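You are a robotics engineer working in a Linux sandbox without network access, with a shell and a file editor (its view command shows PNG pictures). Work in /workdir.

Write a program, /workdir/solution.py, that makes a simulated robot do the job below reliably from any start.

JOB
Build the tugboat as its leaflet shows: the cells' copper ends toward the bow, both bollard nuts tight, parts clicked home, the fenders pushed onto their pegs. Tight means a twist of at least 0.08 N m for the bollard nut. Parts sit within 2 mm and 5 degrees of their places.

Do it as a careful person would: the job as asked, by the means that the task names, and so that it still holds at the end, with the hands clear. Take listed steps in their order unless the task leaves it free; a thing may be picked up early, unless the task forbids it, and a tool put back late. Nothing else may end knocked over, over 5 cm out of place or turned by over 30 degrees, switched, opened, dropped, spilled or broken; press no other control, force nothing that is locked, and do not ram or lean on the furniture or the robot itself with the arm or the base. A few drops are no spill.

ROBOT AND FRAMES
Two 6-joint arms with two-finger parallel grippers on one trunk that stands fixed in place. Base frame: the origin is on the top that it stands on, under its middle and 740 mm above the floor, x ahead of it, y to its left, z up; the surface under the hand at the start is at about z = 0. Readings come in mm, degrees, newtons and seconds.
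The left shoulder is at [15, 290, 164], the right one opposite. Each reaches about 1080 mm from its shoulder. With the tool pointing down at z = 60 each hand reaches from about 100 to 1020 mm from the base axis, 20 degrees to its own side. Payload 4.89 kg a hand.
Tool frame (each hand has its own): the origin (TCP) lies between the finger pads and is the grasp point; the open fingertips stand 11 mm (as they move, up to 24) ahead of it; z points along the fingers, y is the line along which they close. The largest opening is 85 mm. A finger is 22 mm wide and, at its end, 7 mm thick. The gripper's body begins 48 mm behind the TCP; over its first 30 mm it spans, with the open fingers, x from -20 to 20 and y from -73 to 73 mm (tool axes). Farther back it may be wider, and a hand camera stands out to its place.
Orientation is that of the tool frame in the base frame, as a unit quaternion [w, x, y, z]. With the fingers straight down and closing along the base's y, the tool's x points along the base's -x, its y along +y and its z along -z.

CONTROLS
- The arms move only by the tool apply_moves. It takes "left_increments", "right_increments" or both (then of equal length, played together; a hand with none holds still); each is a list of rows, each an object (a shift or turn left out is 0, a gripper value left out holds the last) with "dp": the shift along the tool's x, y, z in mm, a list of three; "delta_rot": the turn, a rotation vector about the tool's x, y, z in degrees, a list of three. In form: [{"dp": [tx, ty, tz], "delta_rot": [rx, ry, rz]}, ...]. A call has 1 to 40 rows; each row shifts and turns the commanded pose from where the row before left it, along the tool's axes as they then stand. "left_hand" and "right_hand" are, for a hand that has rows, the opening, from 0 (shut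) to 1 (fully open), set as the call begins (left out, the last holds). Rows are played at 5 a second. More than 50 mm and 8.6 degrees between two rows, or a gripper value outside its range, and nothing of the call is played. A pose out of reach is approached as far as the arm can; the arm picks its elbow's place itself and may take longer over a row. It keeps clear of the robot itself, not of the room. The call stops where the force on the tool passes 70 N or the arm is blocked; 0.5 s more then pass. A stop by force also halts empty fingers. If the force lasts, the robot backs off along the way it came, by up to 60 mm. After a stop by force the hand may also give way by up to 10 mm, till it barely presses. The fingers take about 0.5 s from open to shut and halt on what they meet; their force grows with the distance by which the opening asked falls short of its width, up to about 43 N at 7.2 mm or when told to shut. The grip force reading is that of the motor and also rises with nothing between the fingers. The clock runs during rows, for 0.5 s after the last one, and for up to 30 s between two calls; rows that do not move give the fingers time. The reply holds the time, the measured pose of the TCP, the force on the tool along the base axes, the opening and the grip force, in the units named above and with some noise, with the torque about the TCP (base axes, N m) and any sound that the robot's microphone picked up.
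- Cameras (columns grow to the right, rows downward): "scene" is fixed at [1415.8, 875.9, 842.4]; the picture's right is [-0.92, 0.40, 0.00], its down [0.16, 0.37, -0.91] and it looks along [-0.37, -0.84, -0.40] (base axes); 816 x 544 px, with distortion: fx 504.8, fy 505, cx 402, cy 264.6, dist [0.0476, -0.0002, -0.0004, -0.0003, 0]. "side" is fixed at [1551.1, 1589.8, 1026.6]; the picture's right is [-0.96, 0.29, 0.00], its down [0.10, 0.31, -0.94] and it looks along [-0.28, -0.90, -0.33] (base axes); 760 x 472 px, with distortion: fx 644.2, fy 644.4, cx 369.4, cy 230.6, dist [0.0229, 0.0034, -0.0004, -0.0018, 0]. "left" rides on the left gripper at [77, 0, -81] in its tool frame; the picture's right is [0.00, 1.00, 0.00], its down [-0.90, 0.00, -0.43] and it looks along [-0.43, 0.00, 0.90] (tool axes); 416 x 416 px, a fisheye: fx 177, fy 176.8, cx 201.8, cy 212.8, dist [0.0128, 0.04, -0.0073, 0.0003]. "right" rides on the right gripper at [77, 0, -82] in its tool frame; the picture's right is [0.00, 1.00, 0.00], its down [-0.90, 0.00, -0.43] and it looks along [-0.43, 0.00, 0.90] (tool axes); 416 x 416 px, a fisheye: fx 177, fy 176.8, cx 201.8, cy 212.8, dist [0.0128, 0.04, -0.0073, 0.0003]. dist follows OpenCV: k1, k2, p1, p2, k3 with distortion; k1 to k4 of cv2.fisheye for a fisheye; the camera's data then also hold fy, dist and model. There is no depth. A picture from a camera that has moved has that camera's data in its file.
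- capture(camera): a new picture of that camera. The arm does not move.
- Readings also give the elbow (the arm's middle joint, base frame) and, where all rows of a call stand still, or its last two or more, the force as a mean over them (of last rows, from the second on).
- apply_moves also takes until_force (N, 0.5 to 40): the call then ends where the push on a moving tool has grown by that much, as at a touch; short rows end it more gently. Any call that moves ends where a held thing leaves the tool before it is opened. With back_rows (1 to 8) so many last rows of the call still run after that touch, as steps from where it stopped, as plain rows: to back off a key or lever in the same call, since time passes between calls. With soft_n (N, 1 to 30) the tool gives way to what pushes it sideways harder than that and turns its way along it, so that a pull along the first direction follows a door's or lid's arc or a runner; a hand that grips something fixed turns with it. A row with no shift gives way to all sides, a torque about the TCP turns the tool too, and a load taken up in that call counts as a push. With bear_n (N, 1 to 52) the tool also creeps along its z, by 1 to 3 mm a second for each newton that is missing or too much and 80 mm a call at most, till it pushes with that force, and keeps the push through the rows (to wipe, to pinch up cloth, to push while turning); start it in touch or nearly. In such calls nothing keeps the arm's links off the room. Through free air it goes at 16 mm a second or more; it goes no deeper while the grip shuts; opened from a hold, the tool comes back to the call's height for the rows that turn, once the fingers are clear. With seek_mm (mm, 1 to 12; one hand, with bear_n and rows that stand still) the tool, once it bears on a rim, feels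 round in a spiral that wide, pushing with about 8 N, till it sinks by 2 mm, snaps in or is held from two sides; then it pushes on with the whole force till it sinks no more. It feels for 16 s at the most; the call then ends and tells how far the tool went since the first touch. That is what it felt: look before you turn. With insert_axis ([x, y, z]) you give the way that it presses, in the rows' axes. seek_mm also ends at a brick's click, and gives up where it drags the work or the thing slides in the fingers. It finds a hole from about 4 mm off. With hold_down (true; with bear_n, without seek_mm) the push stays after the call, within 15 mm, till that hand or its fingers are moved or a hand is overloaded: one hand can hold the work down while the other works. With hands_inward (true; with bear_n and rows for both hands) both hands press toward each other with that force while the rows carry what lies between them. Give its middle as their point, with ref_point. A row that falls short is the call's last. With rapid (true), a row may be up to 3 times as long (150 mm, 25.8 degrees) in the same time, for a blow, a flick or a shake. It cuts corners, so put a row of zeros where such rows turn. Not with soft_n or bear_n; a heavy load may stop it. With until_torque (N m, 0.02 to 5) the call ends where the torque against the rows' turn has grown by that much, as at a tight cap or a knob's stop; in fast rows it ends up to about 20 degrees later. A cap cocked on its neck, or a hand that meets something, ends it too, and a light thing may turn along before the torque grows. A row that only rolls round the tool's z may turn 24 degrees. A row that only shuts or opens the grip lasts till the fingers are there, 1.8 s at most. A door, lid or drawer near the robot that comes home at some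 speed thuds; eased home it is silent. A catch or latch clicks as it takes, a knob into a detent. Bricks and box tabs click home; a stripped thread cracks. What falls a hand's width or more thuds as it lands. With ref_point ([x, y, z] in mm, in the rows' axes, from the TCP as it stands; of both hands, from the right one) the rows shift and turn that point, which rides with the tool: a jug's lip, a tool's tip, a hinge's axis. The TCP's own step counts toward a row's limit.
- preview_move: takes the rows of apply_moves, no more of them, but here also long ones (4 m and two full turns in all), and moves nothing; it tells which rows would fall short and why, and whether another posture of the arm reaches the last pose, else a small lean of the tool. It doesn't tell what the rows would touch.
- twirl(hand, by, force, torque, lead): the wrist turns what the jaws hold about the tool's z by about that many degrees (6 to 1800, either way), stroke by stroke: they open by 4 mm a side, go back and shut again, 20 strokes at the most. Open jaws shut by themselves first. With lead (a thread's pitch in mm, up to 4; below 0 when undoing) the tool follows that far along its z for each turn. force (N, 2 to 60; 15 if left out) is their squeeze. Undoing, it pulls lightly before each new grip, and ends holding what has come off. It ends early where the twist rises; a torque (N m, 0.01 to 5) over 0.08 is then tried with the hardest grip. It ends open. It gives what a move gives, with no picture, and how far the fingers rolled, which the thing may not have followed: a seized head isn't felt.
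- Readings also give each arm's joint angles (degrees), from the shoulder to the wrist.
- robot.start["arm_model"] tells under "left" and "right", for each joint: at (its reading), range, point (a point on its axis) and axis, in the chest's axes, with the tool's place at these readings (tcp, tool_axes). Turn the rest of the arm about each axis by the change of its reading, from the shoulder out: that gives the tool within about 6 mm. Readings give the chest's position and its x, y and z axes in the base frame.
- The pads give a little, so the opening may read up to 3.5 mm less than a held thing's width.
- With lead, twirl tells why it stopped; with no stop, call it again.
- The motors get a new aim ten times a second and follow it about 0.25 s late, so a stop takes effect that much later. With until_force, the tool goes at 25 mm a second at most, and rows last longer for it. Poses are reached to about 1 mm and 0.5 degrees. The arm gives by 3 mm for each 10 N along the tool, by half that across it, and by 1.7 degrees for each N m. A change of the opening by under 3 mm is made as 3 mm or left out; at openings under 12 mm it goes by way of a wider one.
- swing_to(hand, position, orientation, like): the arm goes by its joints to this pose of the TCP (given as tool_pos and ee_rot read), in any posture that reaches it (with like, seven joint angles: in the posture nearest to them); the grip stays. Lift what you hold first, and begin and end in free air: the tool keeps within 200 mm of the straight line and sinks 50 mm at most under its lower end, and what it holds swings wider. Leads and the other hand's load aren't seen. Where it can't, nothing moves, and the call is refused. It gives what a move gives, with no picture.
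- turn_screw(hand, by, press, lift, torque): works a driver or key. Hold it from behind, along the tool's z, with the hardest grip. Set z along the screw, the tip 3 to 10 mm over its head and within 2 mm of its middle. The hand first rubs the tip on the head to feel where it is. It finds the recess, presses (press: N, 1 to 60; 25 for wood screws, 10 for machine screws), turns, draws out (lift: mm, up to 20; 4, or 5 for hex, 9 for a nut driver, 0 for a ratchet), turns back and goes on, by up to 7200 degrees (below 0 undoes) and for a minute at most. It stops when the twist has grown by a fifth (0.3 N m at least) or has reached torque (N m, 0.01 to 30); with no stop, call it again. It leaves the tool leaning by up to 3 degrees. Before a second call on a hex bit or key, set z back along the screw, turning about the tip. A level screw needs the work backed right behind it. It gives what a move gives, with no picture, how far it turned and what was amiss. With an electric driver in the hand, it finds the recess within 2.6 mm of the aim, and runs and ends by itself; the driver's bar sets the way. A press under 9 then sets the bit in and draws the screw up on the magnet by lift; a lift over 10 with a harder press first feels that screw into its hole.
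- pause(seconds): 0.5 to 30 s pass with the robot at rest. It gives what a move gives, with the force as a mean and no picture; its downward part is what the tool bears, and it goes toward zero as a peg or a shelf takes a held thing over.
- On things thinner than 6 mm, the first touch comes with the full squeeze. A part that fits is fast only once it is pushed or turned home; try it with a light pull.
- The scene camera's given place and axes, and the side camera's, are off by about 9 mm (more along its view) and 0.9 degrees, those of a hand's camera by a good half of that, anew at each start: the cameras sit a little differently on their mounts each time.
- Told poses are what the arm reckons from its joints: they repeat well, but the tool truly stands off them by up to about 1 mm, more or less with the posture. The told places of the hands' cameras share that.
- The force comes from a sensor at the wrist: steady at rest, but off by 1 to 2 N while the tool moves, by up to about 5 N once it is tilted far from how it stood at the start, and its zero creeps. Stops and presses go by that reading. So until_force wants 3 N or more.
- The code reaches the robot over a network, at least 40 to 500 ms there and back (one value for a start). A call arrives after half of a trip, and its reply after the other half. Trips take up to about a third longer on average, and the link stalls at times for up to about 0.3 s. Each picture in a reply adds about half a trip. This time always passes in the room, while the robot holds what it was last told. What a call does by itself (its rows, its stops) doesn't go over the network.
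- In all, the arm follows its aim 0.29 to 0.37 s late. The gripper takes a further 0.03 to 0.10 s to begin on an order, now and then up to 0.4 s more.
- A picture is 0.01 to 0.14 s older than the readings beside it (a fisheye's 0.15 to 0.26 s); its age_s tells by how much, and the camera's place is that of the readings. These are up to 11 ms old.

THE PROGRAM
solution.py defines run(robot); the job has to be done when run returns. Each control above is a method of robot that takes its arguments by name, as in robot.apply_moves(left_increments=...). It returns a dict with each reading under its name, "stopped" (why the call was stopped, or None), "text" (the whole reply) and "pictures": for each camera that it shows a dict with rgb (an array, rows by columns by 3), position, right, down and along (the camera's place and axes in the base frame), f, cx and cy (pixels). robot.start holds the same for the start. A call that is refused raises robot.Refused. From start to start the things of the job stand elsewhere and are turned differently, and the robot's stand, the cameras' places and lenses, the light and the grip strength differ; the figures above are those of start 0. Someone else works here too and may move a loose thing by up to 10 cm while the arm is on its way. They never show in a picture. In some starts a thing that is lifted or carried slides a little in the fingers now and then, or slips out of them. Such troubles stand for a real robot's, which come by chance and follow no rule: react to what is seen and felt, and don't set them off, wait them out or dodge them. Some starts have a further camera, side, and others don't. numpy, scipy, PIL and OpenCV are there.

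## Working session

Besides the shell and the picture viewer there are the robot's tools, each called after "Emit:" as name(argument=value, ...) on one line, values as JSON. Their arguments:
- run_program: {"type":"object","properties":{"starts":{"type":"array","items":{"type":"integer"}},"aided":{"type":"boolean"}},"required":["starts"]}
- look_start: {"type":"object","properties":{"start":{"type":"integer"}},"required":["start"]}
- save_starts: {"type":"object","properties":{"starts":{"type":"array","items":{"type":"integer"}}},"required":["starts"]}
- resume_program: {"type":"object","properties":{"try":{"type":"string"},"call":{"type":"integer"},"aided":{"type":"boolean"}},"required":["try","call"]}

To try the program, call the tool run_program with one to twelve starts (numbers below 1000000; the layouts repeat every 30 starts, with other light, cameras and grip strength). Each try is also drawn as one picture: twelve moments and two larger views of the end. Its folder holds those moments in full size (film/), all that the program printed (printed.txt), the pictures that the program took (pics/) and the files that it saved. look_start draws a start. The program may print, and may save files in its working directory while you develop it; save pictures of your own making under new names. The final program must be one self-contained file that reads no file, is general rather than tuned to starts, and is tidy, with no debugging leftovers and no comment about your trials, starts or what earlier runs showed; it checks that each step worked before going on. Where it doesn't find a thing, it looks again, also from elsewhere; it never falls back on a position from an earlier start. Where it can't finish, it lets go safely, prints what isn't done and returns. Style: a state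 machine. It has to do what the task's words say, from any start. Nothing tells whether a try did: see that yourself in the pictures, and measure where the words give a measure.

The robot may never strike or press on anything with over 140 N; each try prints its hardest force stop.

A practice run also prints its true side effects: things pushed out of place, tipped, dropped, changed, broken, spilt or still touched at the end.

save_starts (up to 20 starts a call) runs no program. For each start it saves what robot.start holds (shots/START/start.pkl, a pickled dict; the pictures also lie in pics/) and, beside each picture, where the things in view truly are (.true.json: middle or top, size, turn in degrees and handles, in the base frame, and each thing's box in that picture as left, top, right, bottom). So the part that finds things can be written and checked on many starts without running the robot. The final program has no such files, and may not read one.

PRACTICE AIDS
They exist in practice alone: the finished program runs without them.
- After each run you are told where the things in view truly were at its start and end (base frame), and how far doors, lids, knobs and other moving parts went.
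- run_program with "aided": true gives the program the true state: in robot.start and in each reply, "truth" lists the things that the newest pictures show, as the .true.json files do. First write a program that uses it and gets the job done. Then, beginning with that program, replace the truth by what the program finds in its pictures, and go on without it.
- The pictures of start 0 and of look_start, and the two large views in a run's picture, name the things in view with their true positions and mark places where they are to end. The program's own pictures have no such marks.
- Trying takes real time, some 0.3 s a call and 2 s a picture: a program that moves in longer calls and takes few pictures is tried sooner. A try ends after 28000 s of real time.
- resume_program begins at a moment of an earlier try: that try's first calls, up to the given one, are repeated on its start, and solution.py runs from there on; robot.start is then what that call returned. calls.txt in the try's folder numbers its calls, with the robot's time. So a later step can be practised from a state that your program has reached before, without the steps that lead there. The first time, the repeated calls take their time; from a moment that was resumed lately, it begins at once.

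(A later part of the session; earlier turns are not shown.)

Emit:
run_program(starts=[60,61,62,63,64,65,66,67,68,69,70,71], aided=true)

```text
start 60: the program ran to its end; ended at 1961 s after 926 calls; force stops 0; side effects: none; picture: runs/027_start60/film.png
truly, at the start (base frame, mm): ballast slug middle [587.0, -413.0, 20.0], turned -73.0 degrees; ballast slug middle [619.0, -281.0, 20.0], turned 131.0 degrees; tugboat deck middle [610.0, -110.0, 26.0], turned 90.0 degrees; tire fender middle [459.0, -366.0, 27.0], turned 90.0 degrees; tire fender middle [459.0, -306.0, 27.0], turned 90.0 degrees; tire fender middle [411.0, -366.0, 27.0], turned 90.0 degrees; tire fender middle [411.0, -306.0, 27.0], turned 90.0 degrees; boat motor middle [650.0, -426.0, 17.0], turned 90.0 degrees; green cell middle [508.0, -263.0, 16.0], turned 1.0 degrees; green cell middle [531.0, -410.0, 16.0], turned 170.0 degrees; bollard nut middle [601.0, 41.0, 18.0], turned 68.0 degrees; bollard nut middle [635.0, 184.0, 18.0], turned -92.0 degrees; tugboat cabin middle [419.0, 134.0, 29.0], turned -162.0 degrees; tow winch middle [633.0, 89.0, 19.0], turned -78.0 degrees; wheelhouse middle [508.0, 62.0, 26.0], turned 90.0 degrees; smokestack middle [432.0, 266.0, 13.0], turned -83.0 degrees
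truly, at the end (base frame, mm): ballast slug middle [461.0, -76.0, 26.0], turned -116.0 degrees; ballast slug middle [463.0, -44.0, 26.0], turned -67.0 degrees; tugboat deck middle [457.0, -110.0, 59.0], turned 86.0 degrees; tire fender middle [460.0, -366.0, 27.0], turned 90.0 degrees; tire fender middle [460.0, -306.0, 27.0], turned 90.0 degrees; tire fender middle [412.0, -366.0, 27.0], turned 90.0 degrees; tire fender middle [412.0, -306.0, 27.0], turned 90.0 degrees; boat motor middle [473.0, -206.0, 39.0], turned 84.0 degrees; green cell middle [442.0, -127.0, 28.0], turned 86.0 degrees; green cell middle [472.0, -129.0, 28.0], turned 86.0 degrees; bollard nut middle [602.0, 41.0, 18.0], turned 69.0 degrees; bollard nut middle [636.0, 184.0, 18.0], turned -92.0 degrees; tugboat cabin middle [420.0, 134.0, 29.0], turned -162.0 degrees; tow winch middle [634.0, 89.0, 19.0], turned -78.0 degrees; wheelhouse middle [507.0, 68.0, 26.0], turned 82.0 degrees; smokestack middle [432.0, 266.0, 13.0], turned -83.0 degrees
dddddddddd GAVEUP:motor dd

start 61: the program ran to its end; ended at 2249 s after 983 calls; force stops 0; side effects: none; picture: runs/027_start61/film.png
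truly, at the start (base frame, mm): ballast slug middle [597.0, -255.0, 20.0], turned -109.0 degrees; ballast slug middle [646.0, -346.0, 20.0], turned -98.0 degrees; tugboat deck middle [610.0, -110.0, 26.0], turned 90.0 degrees; tire fender middle [459.0, -366.0, 27.0], turned 90.0 degrees; tire fender middle [459.0, -306.0, 27.0], turned 90.0 degrees; tire fender middle [411.0, -366.0, 27.0], turned 90.0 degrees; tire fender middle [411.0, -306.0, 27.0], turned 90.0 degrees; boat motor middle [456.0, -427.0, 17.0], turned -179.0 degrees; green cell middle [657.0, -289.0, 16.0], turned 36.0 degrees; green cell middle [705.0, -420.0, 7.0], turned -79.0 degrees; bollard nut middle [510.0, 120.0, 18.0], turned -150.0 degrees; bollard nut middle [558.0, 207.0, 18.0], turned 150.0 degrees; tugboat cabin middle [353.0, 169.0, 27.0], turned 156.0 degrees; tow winch middle [706.0, -204.0, 13.0], turned -2.0 degrees; wheelhouse middle [508.0, 62.0, 26.0], turned 90.0 degrees; smokestack middle [585.0, 53.0, 31.0], turned 90.0 degrees
truly, at the end (base frame, mm): ballast slug middle [598.0, -255.0, 20.0], turned -109.0 degrees; ballast slug middle [647.0, -346.0, 20.0], turned -98.0 degrees; tugboat deck middle [468.0, -108.0, 58.0], turned 88.0 degrees; tire fender middle [460.0, -366.0, 27.0], turned 90.0 degrees; tire fender middle [460.0, -306.0, 27.0], turned 90.0 degrees; tire fender middle [415.0, -91.0, 36.0], turned -91.0 degrees; tire fender middle [523.0, -94.0, 36.0], turned -91.0 degrees; boat motor middle [458.0, -427.0, 17.0], turned -179.0 degrees; green cell middle [658.0, -289.0, 16.0], turned 36.0 degrees; green cell middle [705.0, -420.0, 7.0], turned -79.0 degrees; bollard nut middle [466.0, -210.0, 68.0], turned 53.0 degrees; bollard nut middle [471.0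, -14.0, 68.0], turned 15.0 degrees; tugboat cabin middle [469.0, -96.0, 75.0], turned 89.0 degrees; tow winch middle [467.0, -166.0, 68.0], turned 89.0 degrees; wheelhouse middle [469.0, -77.0, 102.0], turned 89.0 degrees; smokestack middle [468.0, -121.0, 107.0], turned -34.0 degrees
dddddd GAVEUP:roof dd

start 62: the program ran to its end; ended at 1328 s after 669 calls; force stops 0; side effects: none; picture: runs/027_start62/film.png
truly, at the start (base frame, mm): ballast slug middle [570.0, -429.0, 20.0], turned -44.0 degrees; ballast slug middle [665.0, -428.0, 20.0], turned 48.0 degrees; tugboat deck middle [610.0, -110.0, 26.0], turned 90.0 degrees; tire fender middle [459.0, -366.0, 27.0], turned 90.0 degrees; tire fender middle [459.0, -306.0, 27.0], turned 90.0 degrees; tire fender middle [411.0, -366.0, 27.0], turned 90.0 degrees; tire fender middle [411.0, -306.0, 27.0], turned 90.0 degrees; boat motor middle [624.0, -384.0, 17.0], turned -99.0 degrees; green cell middle [356.0, -444.0, 7.0], turned 169.0 degrees; green cell middle [519.0, -318.0, 16.0], turned 147.0 degrees; bollard nut middle [451.0, 209.0, 18.0], turned -109.0 degrees; bollard nut middle [631.0, 191.0, 18.0], turned 48.0 degrees; tugboat cabin middle [420.0, 105.0, 29.0], turned 90.0 degrees; tow winch middle [693.0, 72.0, 10.0], turned 162.0 degrees; wheelhouse middle [527.0, 45.0, 26.0], turned 4.0 degrees; smokestack middle [613.0, 42.0, 22.0], turned -156.0 degrees
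truly, at the end (base frame, mm): ballast slug middle [466.0, -38.0, 26.0], turned 56.0 degrees; ballast slug middle [465.0, -71.0, 26.0], turned -73.0 degrees; tugboat deck middle [464.0, -104.0, 58.0], turned 88.0 degrees; tire fender middle [459.0, -364.0, 27.0], turned 89.0 degrees; tire fender middle [459.0, -305.0, 27.0], turned 89.0 degrees; tire fender middle [411.0, -363.0, 27.0], turned 90.0 degrees; tire fender middle [411.0, -305.0, 27.0], turned 90.0 degrees; boat motor middle [462.0, -179.0, 29.0], turned 88.0 degrees; green cell middle [479.0, -123.0, 28.0], turned 88.0 degrees; green cell middle [449.0, -122.0, 28.0], turned 88.0 degrees; bollard nut middle [452.0, 209.0, 18.0], turned -109.0 degrees; bollard nut middle [632.0, 191.0, 18.0], turned 48.0 degrees; tugboat cabin middle [421.0, 105.0, 29.0], turned 90.0 degrees; tow winch middle [693.0, 72.0, 10.0], turned 162.0 degrees; wheelhouse middle [528.0, 45.0, 26.0], turned 4.0 degrees; smokestack middle [614.0, 42.0, 22.0], turned -156.0 degrees
dddddddddd

start 63: the program ran to its end; ended at 2434 s after 1219 calls; force stops 0; side effects: tug house on the floor; picture: runs/027_start63/film.png
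truly, at the start (base frame, mm): ballast slug middle [577.0, -316.0, 20.0], turned 99.0 degrees; ballast slug middle [659.0, -167.0, 20.0], turned -178.0 degrees; tugboat deck middle [610.0, -10.0, 26.0], turned 90.0 degrees; tire fender middle [459.0, -266.0, 27.0], turned 90.0 degrees; tire fender middle [459.0, -206.0, 27.0], turned 90.0 degrees; tire fender middle [411.0, -266.0, 27.0], turned 90.0 degrees; tire fender middle [411.0, -206.0, 27.0], turned 90.0 degrees; boat motor middle [510.0, -321.0, 17.0], turned -139.0 degrees; green cell middle [381.0, -328.0, 16.0], turned 174.0 degrees; green cell middle [518.0, -219.0, 16.0], turned -62.0 degrees; bollard nut middle [589.0, 300.0, 18.0], turned 162.0 degrees; bollard nut middle [672.0, 231.0, 18.0], turned 122.0 degrees; tugboat cabin middle [402.0, 190.0, 29.0], turned 71.0 degrees; tow winch middle [656.0, 341.0, 13.0], turned 93.0 degrees; wheelhouse middle [584.0, 155.0, 26.0], turned 180.0 degrees; smokestack middle [657.0, 145.0, 22.0], turned -95.0 degrees
truly, at the end (base frame, mm): ballast slug middle [578.0, -316.0, 20.0], turned 99.0 degrees; ballast slug middle [660.0, -167.0, 20.0], turned -178.0 degrees; tugboat deck middle [465.0, -7.0, 58.0], turned 90.0 degrees; tire fender middle [460.0, -266.0, 27.0], turned 90.0 degrees; tire fender middle [411.0, 8.0, 36.0], turned 90.0 degrees; tire fender middle [412.0, -266.0, 27.0], turned 90.0 degrees; tire fender middle [518.0, 8.0, 36.0], turned -90.0 degrees; boat motor middle [511.0, -321.0, 17.0], turned -139.0 degrees; green cell middle [381.0, -328.0, 16.0], turned 174.0 degrees; green cell middle [519.0, -219.0, 16.0], turned -62.0 degrees; bollard nut middle [464.0, -109.0, 68.0], turned 1.0 degrees; bollard nut middle [464.0, 87.0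, 68.0], turned -98.0 degrees; tugboat cabin middle [465.0, 5.0, 75.0], turned 90.0 degrees; tow winch middle [465.0, -65.0, 68.0], turned 90.0 degrees; wheelhouse middle [1291.0, 256.0, -717.0], turned -88.0 degrees; smokestack middle [465.0, -20.0, 107.0], turned 92.0 degrees
ddddddddd GAVEUP:wheelhouse ddd

start 64: the program ran to its end; ended at 2308 s after 1081 calls; force stops 0; side effects: none; picture: runs/027_start64/film.png
truly, at the start (base frame, mm): ballast slug middle [534.0, -405.0, 20.0], turned -154.0 degrees; ballast slug middle [628.0, -336.0, 20.0], turned -172.0 degrees; tugboat deck middle [610.0, -110.0, 26.0], turned 90.0 degrees; tire fender middle [459.0, -366.0, 27.0], turned 90.0 degrees; tire fender middle [459.0, -306.0, 27.0], turned 90.0 degrees; tire fender middle [411.0, -366.0, 27.0], turned 90.0 degrees; tire fender middle [411.0, -306.0, 27.0], turned 90.0 degrees; boat motor middle [526.0, -263.0, 17.0], turned 34.0 degrees; green cell middle [616.0, -422.0, 16.0], turned 48.0 degrees; green cell middle [505.0, -325.0, 16.0], turned 62.0 degrees; bollard nut middle [630.0, 114.0, 18.0], turned -102.0 degrees; bollard nut middle [561.0, 105.0, 18.0], turned 135.0 degrees; tugboat cabin middle [386.0, 167.0, 29.0], turned -13.0 degrees; tow winch middle [670.0, 182.0, 19.0], turned -62.0 degrees; wheelhouse middle [508.0, 62.0, 26.0], turned 90.0 degrees; smokestack middle [473.0, 113.0, 22.0], turned -44.0 degrees
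truly, at the end (base frame, mm): ballast slug middle [460.0, -40.0, 26.0], turned -121.0 degrees; ballast slug middle [461.0, -72.0, 26.0], turned 106.0 degrees; tugboat deck middle [461.0, -106.0, 58.0], turned 91.0 degrees; tire fender middle [460.0, -366.0, 27.0], turned 90.0 degrees; tire fender middle [459.0, -306.0, 27.0], turned 90.0 degrees; tire fender middle [425.0, -362.0, 26.0], turned 79.0 degrees; tire fender middle [425.0, -303.0, 26.0], turned 80.0 degrees; boat motor middle [462.0, -181.0, 29.0], turned 91.0 degrees; green cell middle [447.0, -124.0, 28.0], turned 91.0 degrees; green cell middle [477.0, -124.0, 28.0], turned 91.0 degrees; bollard nut middle [631.0, 114.0, 18.0], turned -102.0 degrees; bollard nut middle [562.0, 105.0, 18.0], turned 135.0 degrees; tugboat cabin middle [394.0, 180.0, 29.0], turned -35.0 degrees; tow winch middle [671.0, 182.0, 19.0], turned -63.0 degrees; wheelhouse middle [509.0, 62.0, 26.0], turned 90.0 degrees; smokestack middle [474.0, 113.0, 22.0], turned -44.0 degrees
ddddddddddddddd

start 65: the program ran to its end; ended at 2393 s after 1178 calls; force stops 0; side effects: none; picture: runs/027_start65/film.png
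truly, at the start (base frame, mm): ballast slug middle [657.0, -156.0, 20.0], turned 77.0 degrees; ballast slug middle [622.0, -322.0, 20.0], turned 171.0 degrees; tugboat deck middle [610.0, -10.0, 26.0], turned 90.0 degrees; tire fender middle [459.0, -266.0, 27.0], turned 90.0 degrees; tire fender middle [459.0, -206.0, 27.0], turned 90.0 degrees; tire fender middle [411.0, -266.0, 27.0], turned 90.0 degrees; tire fender middle [411.0, -206.0, 27.0], turned 90.0 degrees; boat motor middle [509.0, -176.0, 17.0], turned 96.0 degrees; green cell middle [681.0, -340.0, 7.0], turned 51.0 degrees; green cell middle [465.0, -328.0, 16.0], turned -164.0 degrees; bollard nut middle [483.0, 291.0, 18.0], turned 92.0 degrees; bollard nut middle [665.0, 238.0, 18.0], turned 24.0 degrees; tugboat cabin middle [420.0, 205.0, 29.0], turned 90.0 degrees; tow winch middle [693.0, 147.0, 10.0], turned 23.0 degrees; wheelhouse middle [493.0, 160.0, 26.0], turned -45.0 degrees; smokestack middle [585.0, 153.0, 31.0], turned 90.0 degrees
truly, at the end (base frame, mm): ballast slug middle [658.0, -156.0, 20.0], turned 77.0 degrees; ballast slug middle [622.0, -322.0, 20.0], turned 171.0 degrees; tugboat deck middle [463.0, -12.0, 58.0], turned 89.0 degrees; tire fender middle [460.0, -266.0, 27.0], turned 90.0 degrees; tire fender middle [460.0, -207.0, 27.0], turned 90.0 degrees; tire fender middle [410.0, 5.0, 36.0], turned 88.0 degrees; tire fender middle [517.0, 2.0, 36.0], turned -92.0 degrees; boat motor middle [509.0, -176.0, 17.0], turned 96.0 degrees; green cell middle [681.0, -340.0, 7.0], turned 51.0 degrees; green cell middle [465.0, -328.0, 16.0], turned -164.0 degrees; bollard nut middle [461.0, -114.0, 68.0], turned -47.0 degrees; bollard nut middle [466.0, 82.0, 68.0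], turned -45.0 degrees; tugboat cabin middle [463.0, 0.0, 75.0], turned 89.0 degrees; tow winch middle [461.0, -70.0, 68.0], turned 88.0 degrees; wheelhouse middle [463.0, 19.0, 102.0], turned 89.0 degrees; smokestack middle [462.0, -25.0, 107.0], turned 120.0 degrees
dddddddddddd

start 66: the program ran to its end; ended at 1658 s after 864 calls; force stops 0; side effects: none; picture: runs/027_start66/film.png
truly, at the start (base frame, mm): ballast slug middle [515.0, -255.0, 20.0], turned -6.0 degrees; ballast slug middle [597.0, -264.0, 20.0], turned -133.0 degrees; tugboat deck middle [610.0, -110.0, 26.0], turned 90.0 degrees; tire fender middle [459.0, -366.0, 27.0], turned 90.0 degrees; tire fender middle [459.0, -306.0, 27.0], turned 90.0 degrees; tire fender middle [411.0, -366.0, 27.0], turned 90.0 degrees; tire fender middle [411.0, -306.0, 27.0], turned 90.0 degrees; boat motor middle [693.0, -282.0, 10.0], turned -167.0 degrees; green cell middle [599.0, -319.0, 16.0], turned -138.0 degrees; green cell middle [592.0, -439.0, 7.0], turned -1.0 degrees; bollard nut middle [495.0, 257.0, 9.0], turned 61.0 degrees; bollard nut middle [574.0, 202.0, 18.0], turned 8.0 degrees; tugboat cabin middle [350.0, 171.0, 27.0], turned 15.0 degrees; tow winch middle [684.0, 64.0, 14.0], turned -47.0 degrees; wheelhouse middle [452.0, 206.0, 26.0], turned -96.0 degrees; smokestack middle [505.0, 49.0, 22.0], turned -9.0 degrees
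truly, at the end (base frame, mm): ballast slug middle [417.0, -169.0, 25.0], turned -97.0 degrees; ballast slug middle [451.0, -44.0, 26.0], turned -61.0 degrees; tugboat deck middle [447.0, -111.0, 58.0], turned 87.0 degrees; tire fender middle [459.0, -366.0, 27.0], turned 90.0 degrees; tire fender middle [459.0, -306.0, 27.0], turned 90.0 degrees; tire fender middle [411.0, -366.0, 27.0], turned 90.0 degrees; tire fender middle [411.0, -306.0, 27.0], turned 90.0 degrees; boat motor middle [443.0, -185.0, 29.0], turned 87.0 degrees; green cell middle [461.0, -129.0, 28.0], turned 87.0 degrees; green cell middle [431.0, -128.0, 28.0], turned 87.0 degrees; bollard nut middle [495.0, 257.0, 9.0], turned 61.0 degrees; bollard nut middle [574.0, 202.0, 18.0], turned 8.0 degrees; tugboat cabin middle [350.0, 171.0, 27.0], turned 15.0 degrees; tow winch middle [685.0, 65.0, 14.0], turned -46.0 degrees; wheelhouse middle [452.0, 206.0, 26.0], turned -96.0 degrees; smokestack middle [505.0, 49.0, 22.0], turned -9.0 degrees
dd GAVEUP:aft slug ddddddd

start 67: the program ran to its end; ended at 2784 s after 1267 calls; force stops 0; side effects: tug bollard1 on the floor; picture: runs/027_start67/film.png
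truly, at the start (base frame, mm): ballast slug middle [624.0, -275.0, 20.0], turned -52.0 degrees; ballast slug middle [697.0, -236.0, 10.0], turned 84.0 degrees; tugboat deck middle [610.0, 40.0, 26.0], turned 90.0 degrees; tire fender middle [459.0, -216.0, 27.0], turned 90.0 degrees; tire fender middle [459.0, -156.0, 27.0], turned 90.0 degrees; tire fender middle [411.0, -216.0, 27.0], turned 90.0 degrees; tire fender middle [411.0, -156.0, 27.0], turned 90.0 degrees; boat motor middle [363.0, -288.0, 13.0], turned 31.0 degrees; green cell middle [519.0, -138.0, 16.0], turned -84.0 degrees; green cell middle [528.0, -268.0, 16.0], turned 26.0 degrees; bollard nut middle [655.0, 262.0, 18.0], turned 90.0 degrees; bollard nut middle [695.0, 348.0, 9.0], turned 97.0 degrees; tugboat cabin middle [420.0, 269.0, 29.0], turned 147.0 degrees; tow winch middle [641.0, 208.0, 19.0], turned -157.0 degrees; wheelhouse middle [508.0, 212.0, 26.0], turned 90.0 degrees; smokestack middle [564.0, 202.0, 22.0], turned -171.0 degrees
truly, at the end (base frame, mm): ballast slug middle [626.0, -275.0, 20.0], turned -52.0 degrees; ballast slug middle [697.0, -236.0, 10.0], turned 84.0 degrees; tugboat deck middle [472.0, 38.0, 58.0], turned 87.0 degrees; tire fender middle [461.0, -217.0, 27.0], turned 90.0 degrees; tire fender middle [461.0, -157.0, 27.0], turned 90.0 degrees; tire fender middle [567.0, -79.0, 23.0], turned 90.0 degrees; tire fender middle [527.0, 50.0, 36.0], turned -93.0 degrees; boat motor middle [365.0, -292.0, 12.0], turned 29.0 degrees; green cell middle [521.0, -138.0, 16.0], turned -84.0 degrees; green cell middle [530.0, -268.0, 16.0], turned 26.0 degrees; bollard nut middle [477.0, 132.0, 68.0], turned 15.0 degrees; bollard nut middle [938.0, 365.0,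 -725.0], turned 74.0 degrees; tugboat cabin middle [472.0, 42.0, 83.0], turned -92.0 degrees; tow winch middle [469.0, -20.0, 68.0], turned -93.0 degrees; wheelhouse middle [510.0, 212.0, 26.0], turned 90.0 degrees; smokestack middle [545.0, 198.0, 22.0], turned -173.0 degrees
ddd GAVEUP:stern nut ddd GAVEUP:cabin dd GAVEUP:forward port fender

start 68: the program ran to its end; ended at 2667 s after 1296 calls; force stops 0; side effects: tug funnel on the floor; picture: runs/027_start68/film.png
truly, at the start (base frame, mm): ballast slug middle [374.0, -425.0, 20.0], turned 134.0 degrees; ballast slug middle [536.0, -305.0, 20.0], turned 24.0 degrees; tugboat deck middle [610.0, -110.0, 26.0], turned 90.0 degrees; tire fender middle [459.0, -366.0, 27.0], turned 90.0 degrees; tire fender middle [459.0, -306.0, 27.0], turned 90.0 degrees; tire fender middle [411.0, -366.0, 27.0], turned 90.0 degrees; tire fender middle [411.0, -306.0, 27.0], turned 90.0 degrees; boat motor middle [433.0, -429.0, 17.0], turned 107.0 degrees; green cell middle [493.0, -412.0, 16.0], turned -173.0 degrees; green cell middle [652.0, -257.0, 16.0], turned 19.0 degrees; bollard nut middle [598.0, 67.0, 18.0], turned 130.0 degrees; bollard nut middle [691.0, 172.0, 9.0], turned 22.0 degrees; tugboat cabin middle [354.0, 159.0, 27.0], turned 93.0 degrees; tow winch middle [548.0, 77.0, 19.0], turned -39.0 degrees; wheelhouse middle [467.0, 59.0, 26.0], turned -107.0 degrees; smokestack middle [618.0, 200.0, 22.0], turned -155.0 degrees
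truly, at the end (base frame, mm): ballast slug middle [374.0, -425.0, 20.0], turned 134.0 degrees; ballast slug middle [536.0, -305.0, 20.0], turned 24.0 degrees; tugboat deck middle [513.0, 51.0, 58.0], turned -152.0 degrees; tire fender middle [459.0, -366.0, 27.0], turned 90.0 degrees; tire fender middle [460.0, -306.0, 27.0], turned 90.0 degrees; tire fender middle [475.0, 92.0, 36.0], turned -152.0 degrees; tire fender middle [524.0, -4.0, 36.0], turned -152.0 degrees; boat motor middle [433.0, -429.0, 17.0], turned 107.0 degrees; green cell middle [493.0, -412.0, 16.0], turned -173.0 degrees; green cell middle [652.0, -257.0, 16.0], turned 19.0 degrees; bollard nut middle [603.0, 98.0, 68.0], turned 159.0 degrees; bollard nut middle [430.0, 7.0, 67.0], turned 90.0 degrees; tugboat cabin middle [502.0, 46.0, 75.0], turned -152.0 degrees; tow winch middle [564.0, 78.0, 69.0], turned 27.0 degrees; wheelhouse middle [485.0, 37.0, 102.0], turned -152.0 degrees; smokestack middle [406.0, 628.0, -718.0], turned 159.0 degrees
ddddd GAVEUP:winch dd GAVEUP:smokestack dddddd

start 69: the program ran to its end; ended at 2205 s after 1011 calls; force stops 0; side effects: none; picture: runs/027_start69/film.png
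truly, at the start (base frame, mm): ballast slug middle [455.0, -457.0, 10.0], turned -178.0 degrees; ballast slug middle [702.0, -127.0, 10.0], turned -89.0 degrees; tugboat deck middle [610.0, -110.0, 26.0], turned 90.0 degrees; tire fender middle [459.0, -366.0, 27.0], turned 90.0 degrees; tire fender middle [459.0, -306.0, 27.0], turned 90.0 degrees; tire fender middle [411.0, -366.0, 27.0], turned 90.0 degrees; tire fender middle [411.0, -306.0, 27.0], turned 90.0 degrees; boat motor middle [581.0, -290.0, 17.0], turned -102.0 degrees; green cell middle [561.0, -421.0, 16.0], turned -53.0 degrees; green cell middle [519.0, -271.0, 16.0], turned 169.0 degrees; bollard nut middle [635.0, 59.0, 18.0], turned -20.0 degrees; bollard nut middle [719.0, 81.0, 9.0], turned 142.0 degrees; tugboat cabin middle [440.0, 81.0, 29.0], turned -31.0 degrees; tow winch middle [510.0, 206.0, 19.0], turned -138.0 degrees; wheelhouse middle [548.0, 53.0, 26.0], turned 157.0 degrees; smokestack middle [662.0, 255.0, 13.0], turned 103.0 degrees
truly, at the end (base frame, mm): ballast slug middle [455.0, -457.0, 10.0], turned -178.0 degrees; ballast slug middle [702.0, -127.0, 10.0], turned -89.0 degrees; tugboat deck middle [463.0, -105.0, 58.0], turned 90.0 degrees; tire fender middle [460.0, -366.0, 27.0], turned 90.0 degrees; tire fender middle [460.0, -306.0, 27.0], turned 90.0 degrees; tire fender middle [518.0, -90.0, 36.0], turned 89.0 degrees; tire fender middle [410.0, -91.0, 36.0], turned 90.0 degrees; boat motor middle [582.0, -289.0, 17.0], turned -102.0 degrees; green cell middle [562.0, -421.0, 16.0], turned -53.0 degrees; green cell middle [520.0, -270.0, 16.0], turned 169.0 degrees; bollard nut middle [464.0, -207.0, 68.0], turned 73.0 degrees; bollard nut middle [463.0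, -11.0, 68.0], turned -1.0 degrees; tugboat cabin middle [463.0, -93.0, 75.0], turned 90.0 degrees; tow winch middle [463.0, -163.0, 68.0], turned -90.0 degrees; wheelhouse middle [463.0, -74.0, 102.0], turned 90.0 degrees; smokestack middle [463.0, -118.0, 107.0], turned 173.0 degrees
dddddddddddd

start 70: the program ran to its end; ended at 2035 s after 875 calls; force stops 0; side effects: tug funnel on the floor; picture: runs/027_start70/film.png
truly, at the start (base frame, mm): ballast slug middle [571.0, -318.0, 20.0], turned -31.0 degrees; ballast slug middle [666.0, -186.0, 20.0], turned -90.0 degrees; tugboat deck middle [610.0, -10.0, 26.0], turned 90.0 degrees; tire fender middle [459.0, -266.0, 27.0], turned 90.0 degrees; tire fender middle [459.0, -206.0, 27.0], turned 90.0 degrees; tire fender middle [411.0, -266.0, 27.0], turned 90.0 degrees; tire fender middle [411.0, -206.0, 27.0], turned 90.0 degrees; boat motor middle [434.0, -324.0, 17.0], turned 4.0 degrees; green cell middle [486.0, -334.0, 15.0], turned 98.0 degrees; green cell middle [643.0, -263.0, 16.0], turned 89.0 degrees; bollard nut middle [665.0, 293.0, 18.0], turned 151.0 degrees; bollard nut middle [567.0, 213.0, 18.0], turned -61.0 degrees; tugboat cabin middle [420.0, 205.0, 29.0], turned 90.0 degrees; tow winch middle [497.0, 230.0, 19.0], turned 178.0 degrees; wheelhouse middle [508.0, 162.0, 26.0], turned 90.0 degrees; smokestack middle [565.0, 157.0, 22.0], turned -176.0 degrees
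truly, at the end (base frame, mm): ballast slug middle [572.0, -319.0, 20.0], turned -30.0 degrees; ballast slug middle [667.0, -187.0, 20.0], turned -90.0 degrees; tugboat deck middle [470.0, -21.0, 58.0], turned 89.0 degrees; tire fender middle [416.0, -5.0, 36.0], turned -92.0 degrees; tire fender middle [525.0, -8.0, 36.0], turned -91.0 degrees; tire fender middle [413.0, -268.0, 27.0], turned 90.0 degrees; tire fender middle [413.0, -208.0, 27.0], turned 90.0 degrees; boat motor middle [435.0, -326.0, 17.0], turned 4.0 degrees; green cell middle [488.0, -338.0, 14.0], turned 97.0 degrees; green cell middle [644.0, -264.0, 16.0], turned 89.0 degrees; bollard nut middle [471.0, 73.0, 68.0], turned 17.0 degrees; bollard nut middle [467.0, -123.0, 68.0], turned -136.0 degrees; tugboat cabin middle [568.0, -128.0, 28.0], turned 60.0 degrees; tow winch middle [469.0, -79.0, 68.0], turned 89.0 degrees; wheelhouse middle [509.0, 161.0, 26.0], turned 90.0 degrees; smokestack middle [927.0, 163.0, -721.0], turned 170.0 degrees
dddd GAVEUP:cabin dd

start 71: the program ran to its end; ended at 2408 s after 1245 calls; force stops 0; side effects: none; picture: runs/027_start71/film.png
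truly, at the start (base frame, mm): ballast slug middle [666.0, -401.0, 20.0], turned -151.0 degrees; ballast slug middle [503.0, -283.0, 20.0], turned -176.0 degrees; tugboat deck middle [610.0, -110.0, 26.0], turned 90.0 degrees; tire fender middle [459.0, -366.0, 27.0], turned 90.0 degrees; tire fender middle [459.0, -306.0, 27.0], turned 90.0 degrees; tire fender middle [411.0, -366.0, 27.0], turned 90.0 degrees; tire fender middle [411.0, -306.0, 27.0], turned 90.0 degrees; boat motor middle [599.0, -441.0, 12.0], turned 45.0 degrees; green cell middle [426.0, -490.0, 7.0], turned -169.0 degrees; green cell middle [525.0, -329.0, 16.0], turned 174.0 degrees; bollard nut middle [635.0, 163.0, 18.0], turned -32.0 degrees; bollard nut middle [603.0, 230.0, 9.0], turned 164.0 degrees; tugboat cabin middle [349.0, 149.0, 27.0], turned -5.0 degrees; tow winch middle [585.0, 54.0, 19.0], turned -29.0 degrees; wheelhouse middle [503.0, 205.0, 26.0], turned -95.0 degrees; smokestack middle [527.0, 41.0, 22.0], turned -152.0 degrees
truly, at the end (base frame, mm): ballast slug middle [667.0, -401.0, 20.0], turned -151.0 degrees; ballast slug middle [504.0, -283.0, 20.0], turned -176.0 degrees; tugboat deck middle [468.0, -94.0, 58.0], turned 89.0 degrees; tire fender middle [461.0, -367.0, 27.0], turned 90.0 degrees; tire fender middle [414.0, -79.0, 36.0], turned 89.0 degrees; tire fender middle [413.0, -366.0, 27.0], turned 89.0 degrees; tire fender middle [522.0, -80.0, 36.0], turned 89.0 degrees; boat motor middle [600.0, -442.0, 12.0], turned 46.0 degrees; green cell middle [426.0, -490.0, 7.0], turned -169.0 degrees; green cell middle [526.0, -327.0, 16.0], turned 174.0 degrees; bollard nut middle [469.0, -1.0, 68.0], turned -64.0 degrees; bollard nut middle [467.0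, -197.0, 68.0], turned -155.0 degrees; tugboat cabin middle [468.0, -82.0, 75.0], turned 89.0 degrees; tow winch middle [467.0, -152.0, 68.0], turned -91.0 degrees; wheelhouse middle [469.0, -63.0, 102.0], turned 89.0 degrees; smokestack middle [468.0, -107.0, 107.0], turned 69.0 degrees
dddddddddddddddddd
```

```bash
cd /workdir; ls; cat mk.sh; wc -l src/*
```

```text
dev
mk.sh
pics
runs
shots
solution.py
src
start0
tmp
#!/bin/bash
cd /workdir; cat src/*.py "$@" > solution.py; python -m pyflakes solution.py 2>/dev/null; python -c "import ast;ast.parse(open('solution.py').read())"
    19 src/00_head.py
   208 src/10_geom.py
   217 src/20_kit.py
   390 src/30_view.py
   296 src/40_find.py
   185 src/50_arm.py
   120 src/60_shop.py
   275 src/70_plan.py
   592 src/80_states.py
  2302 total
```

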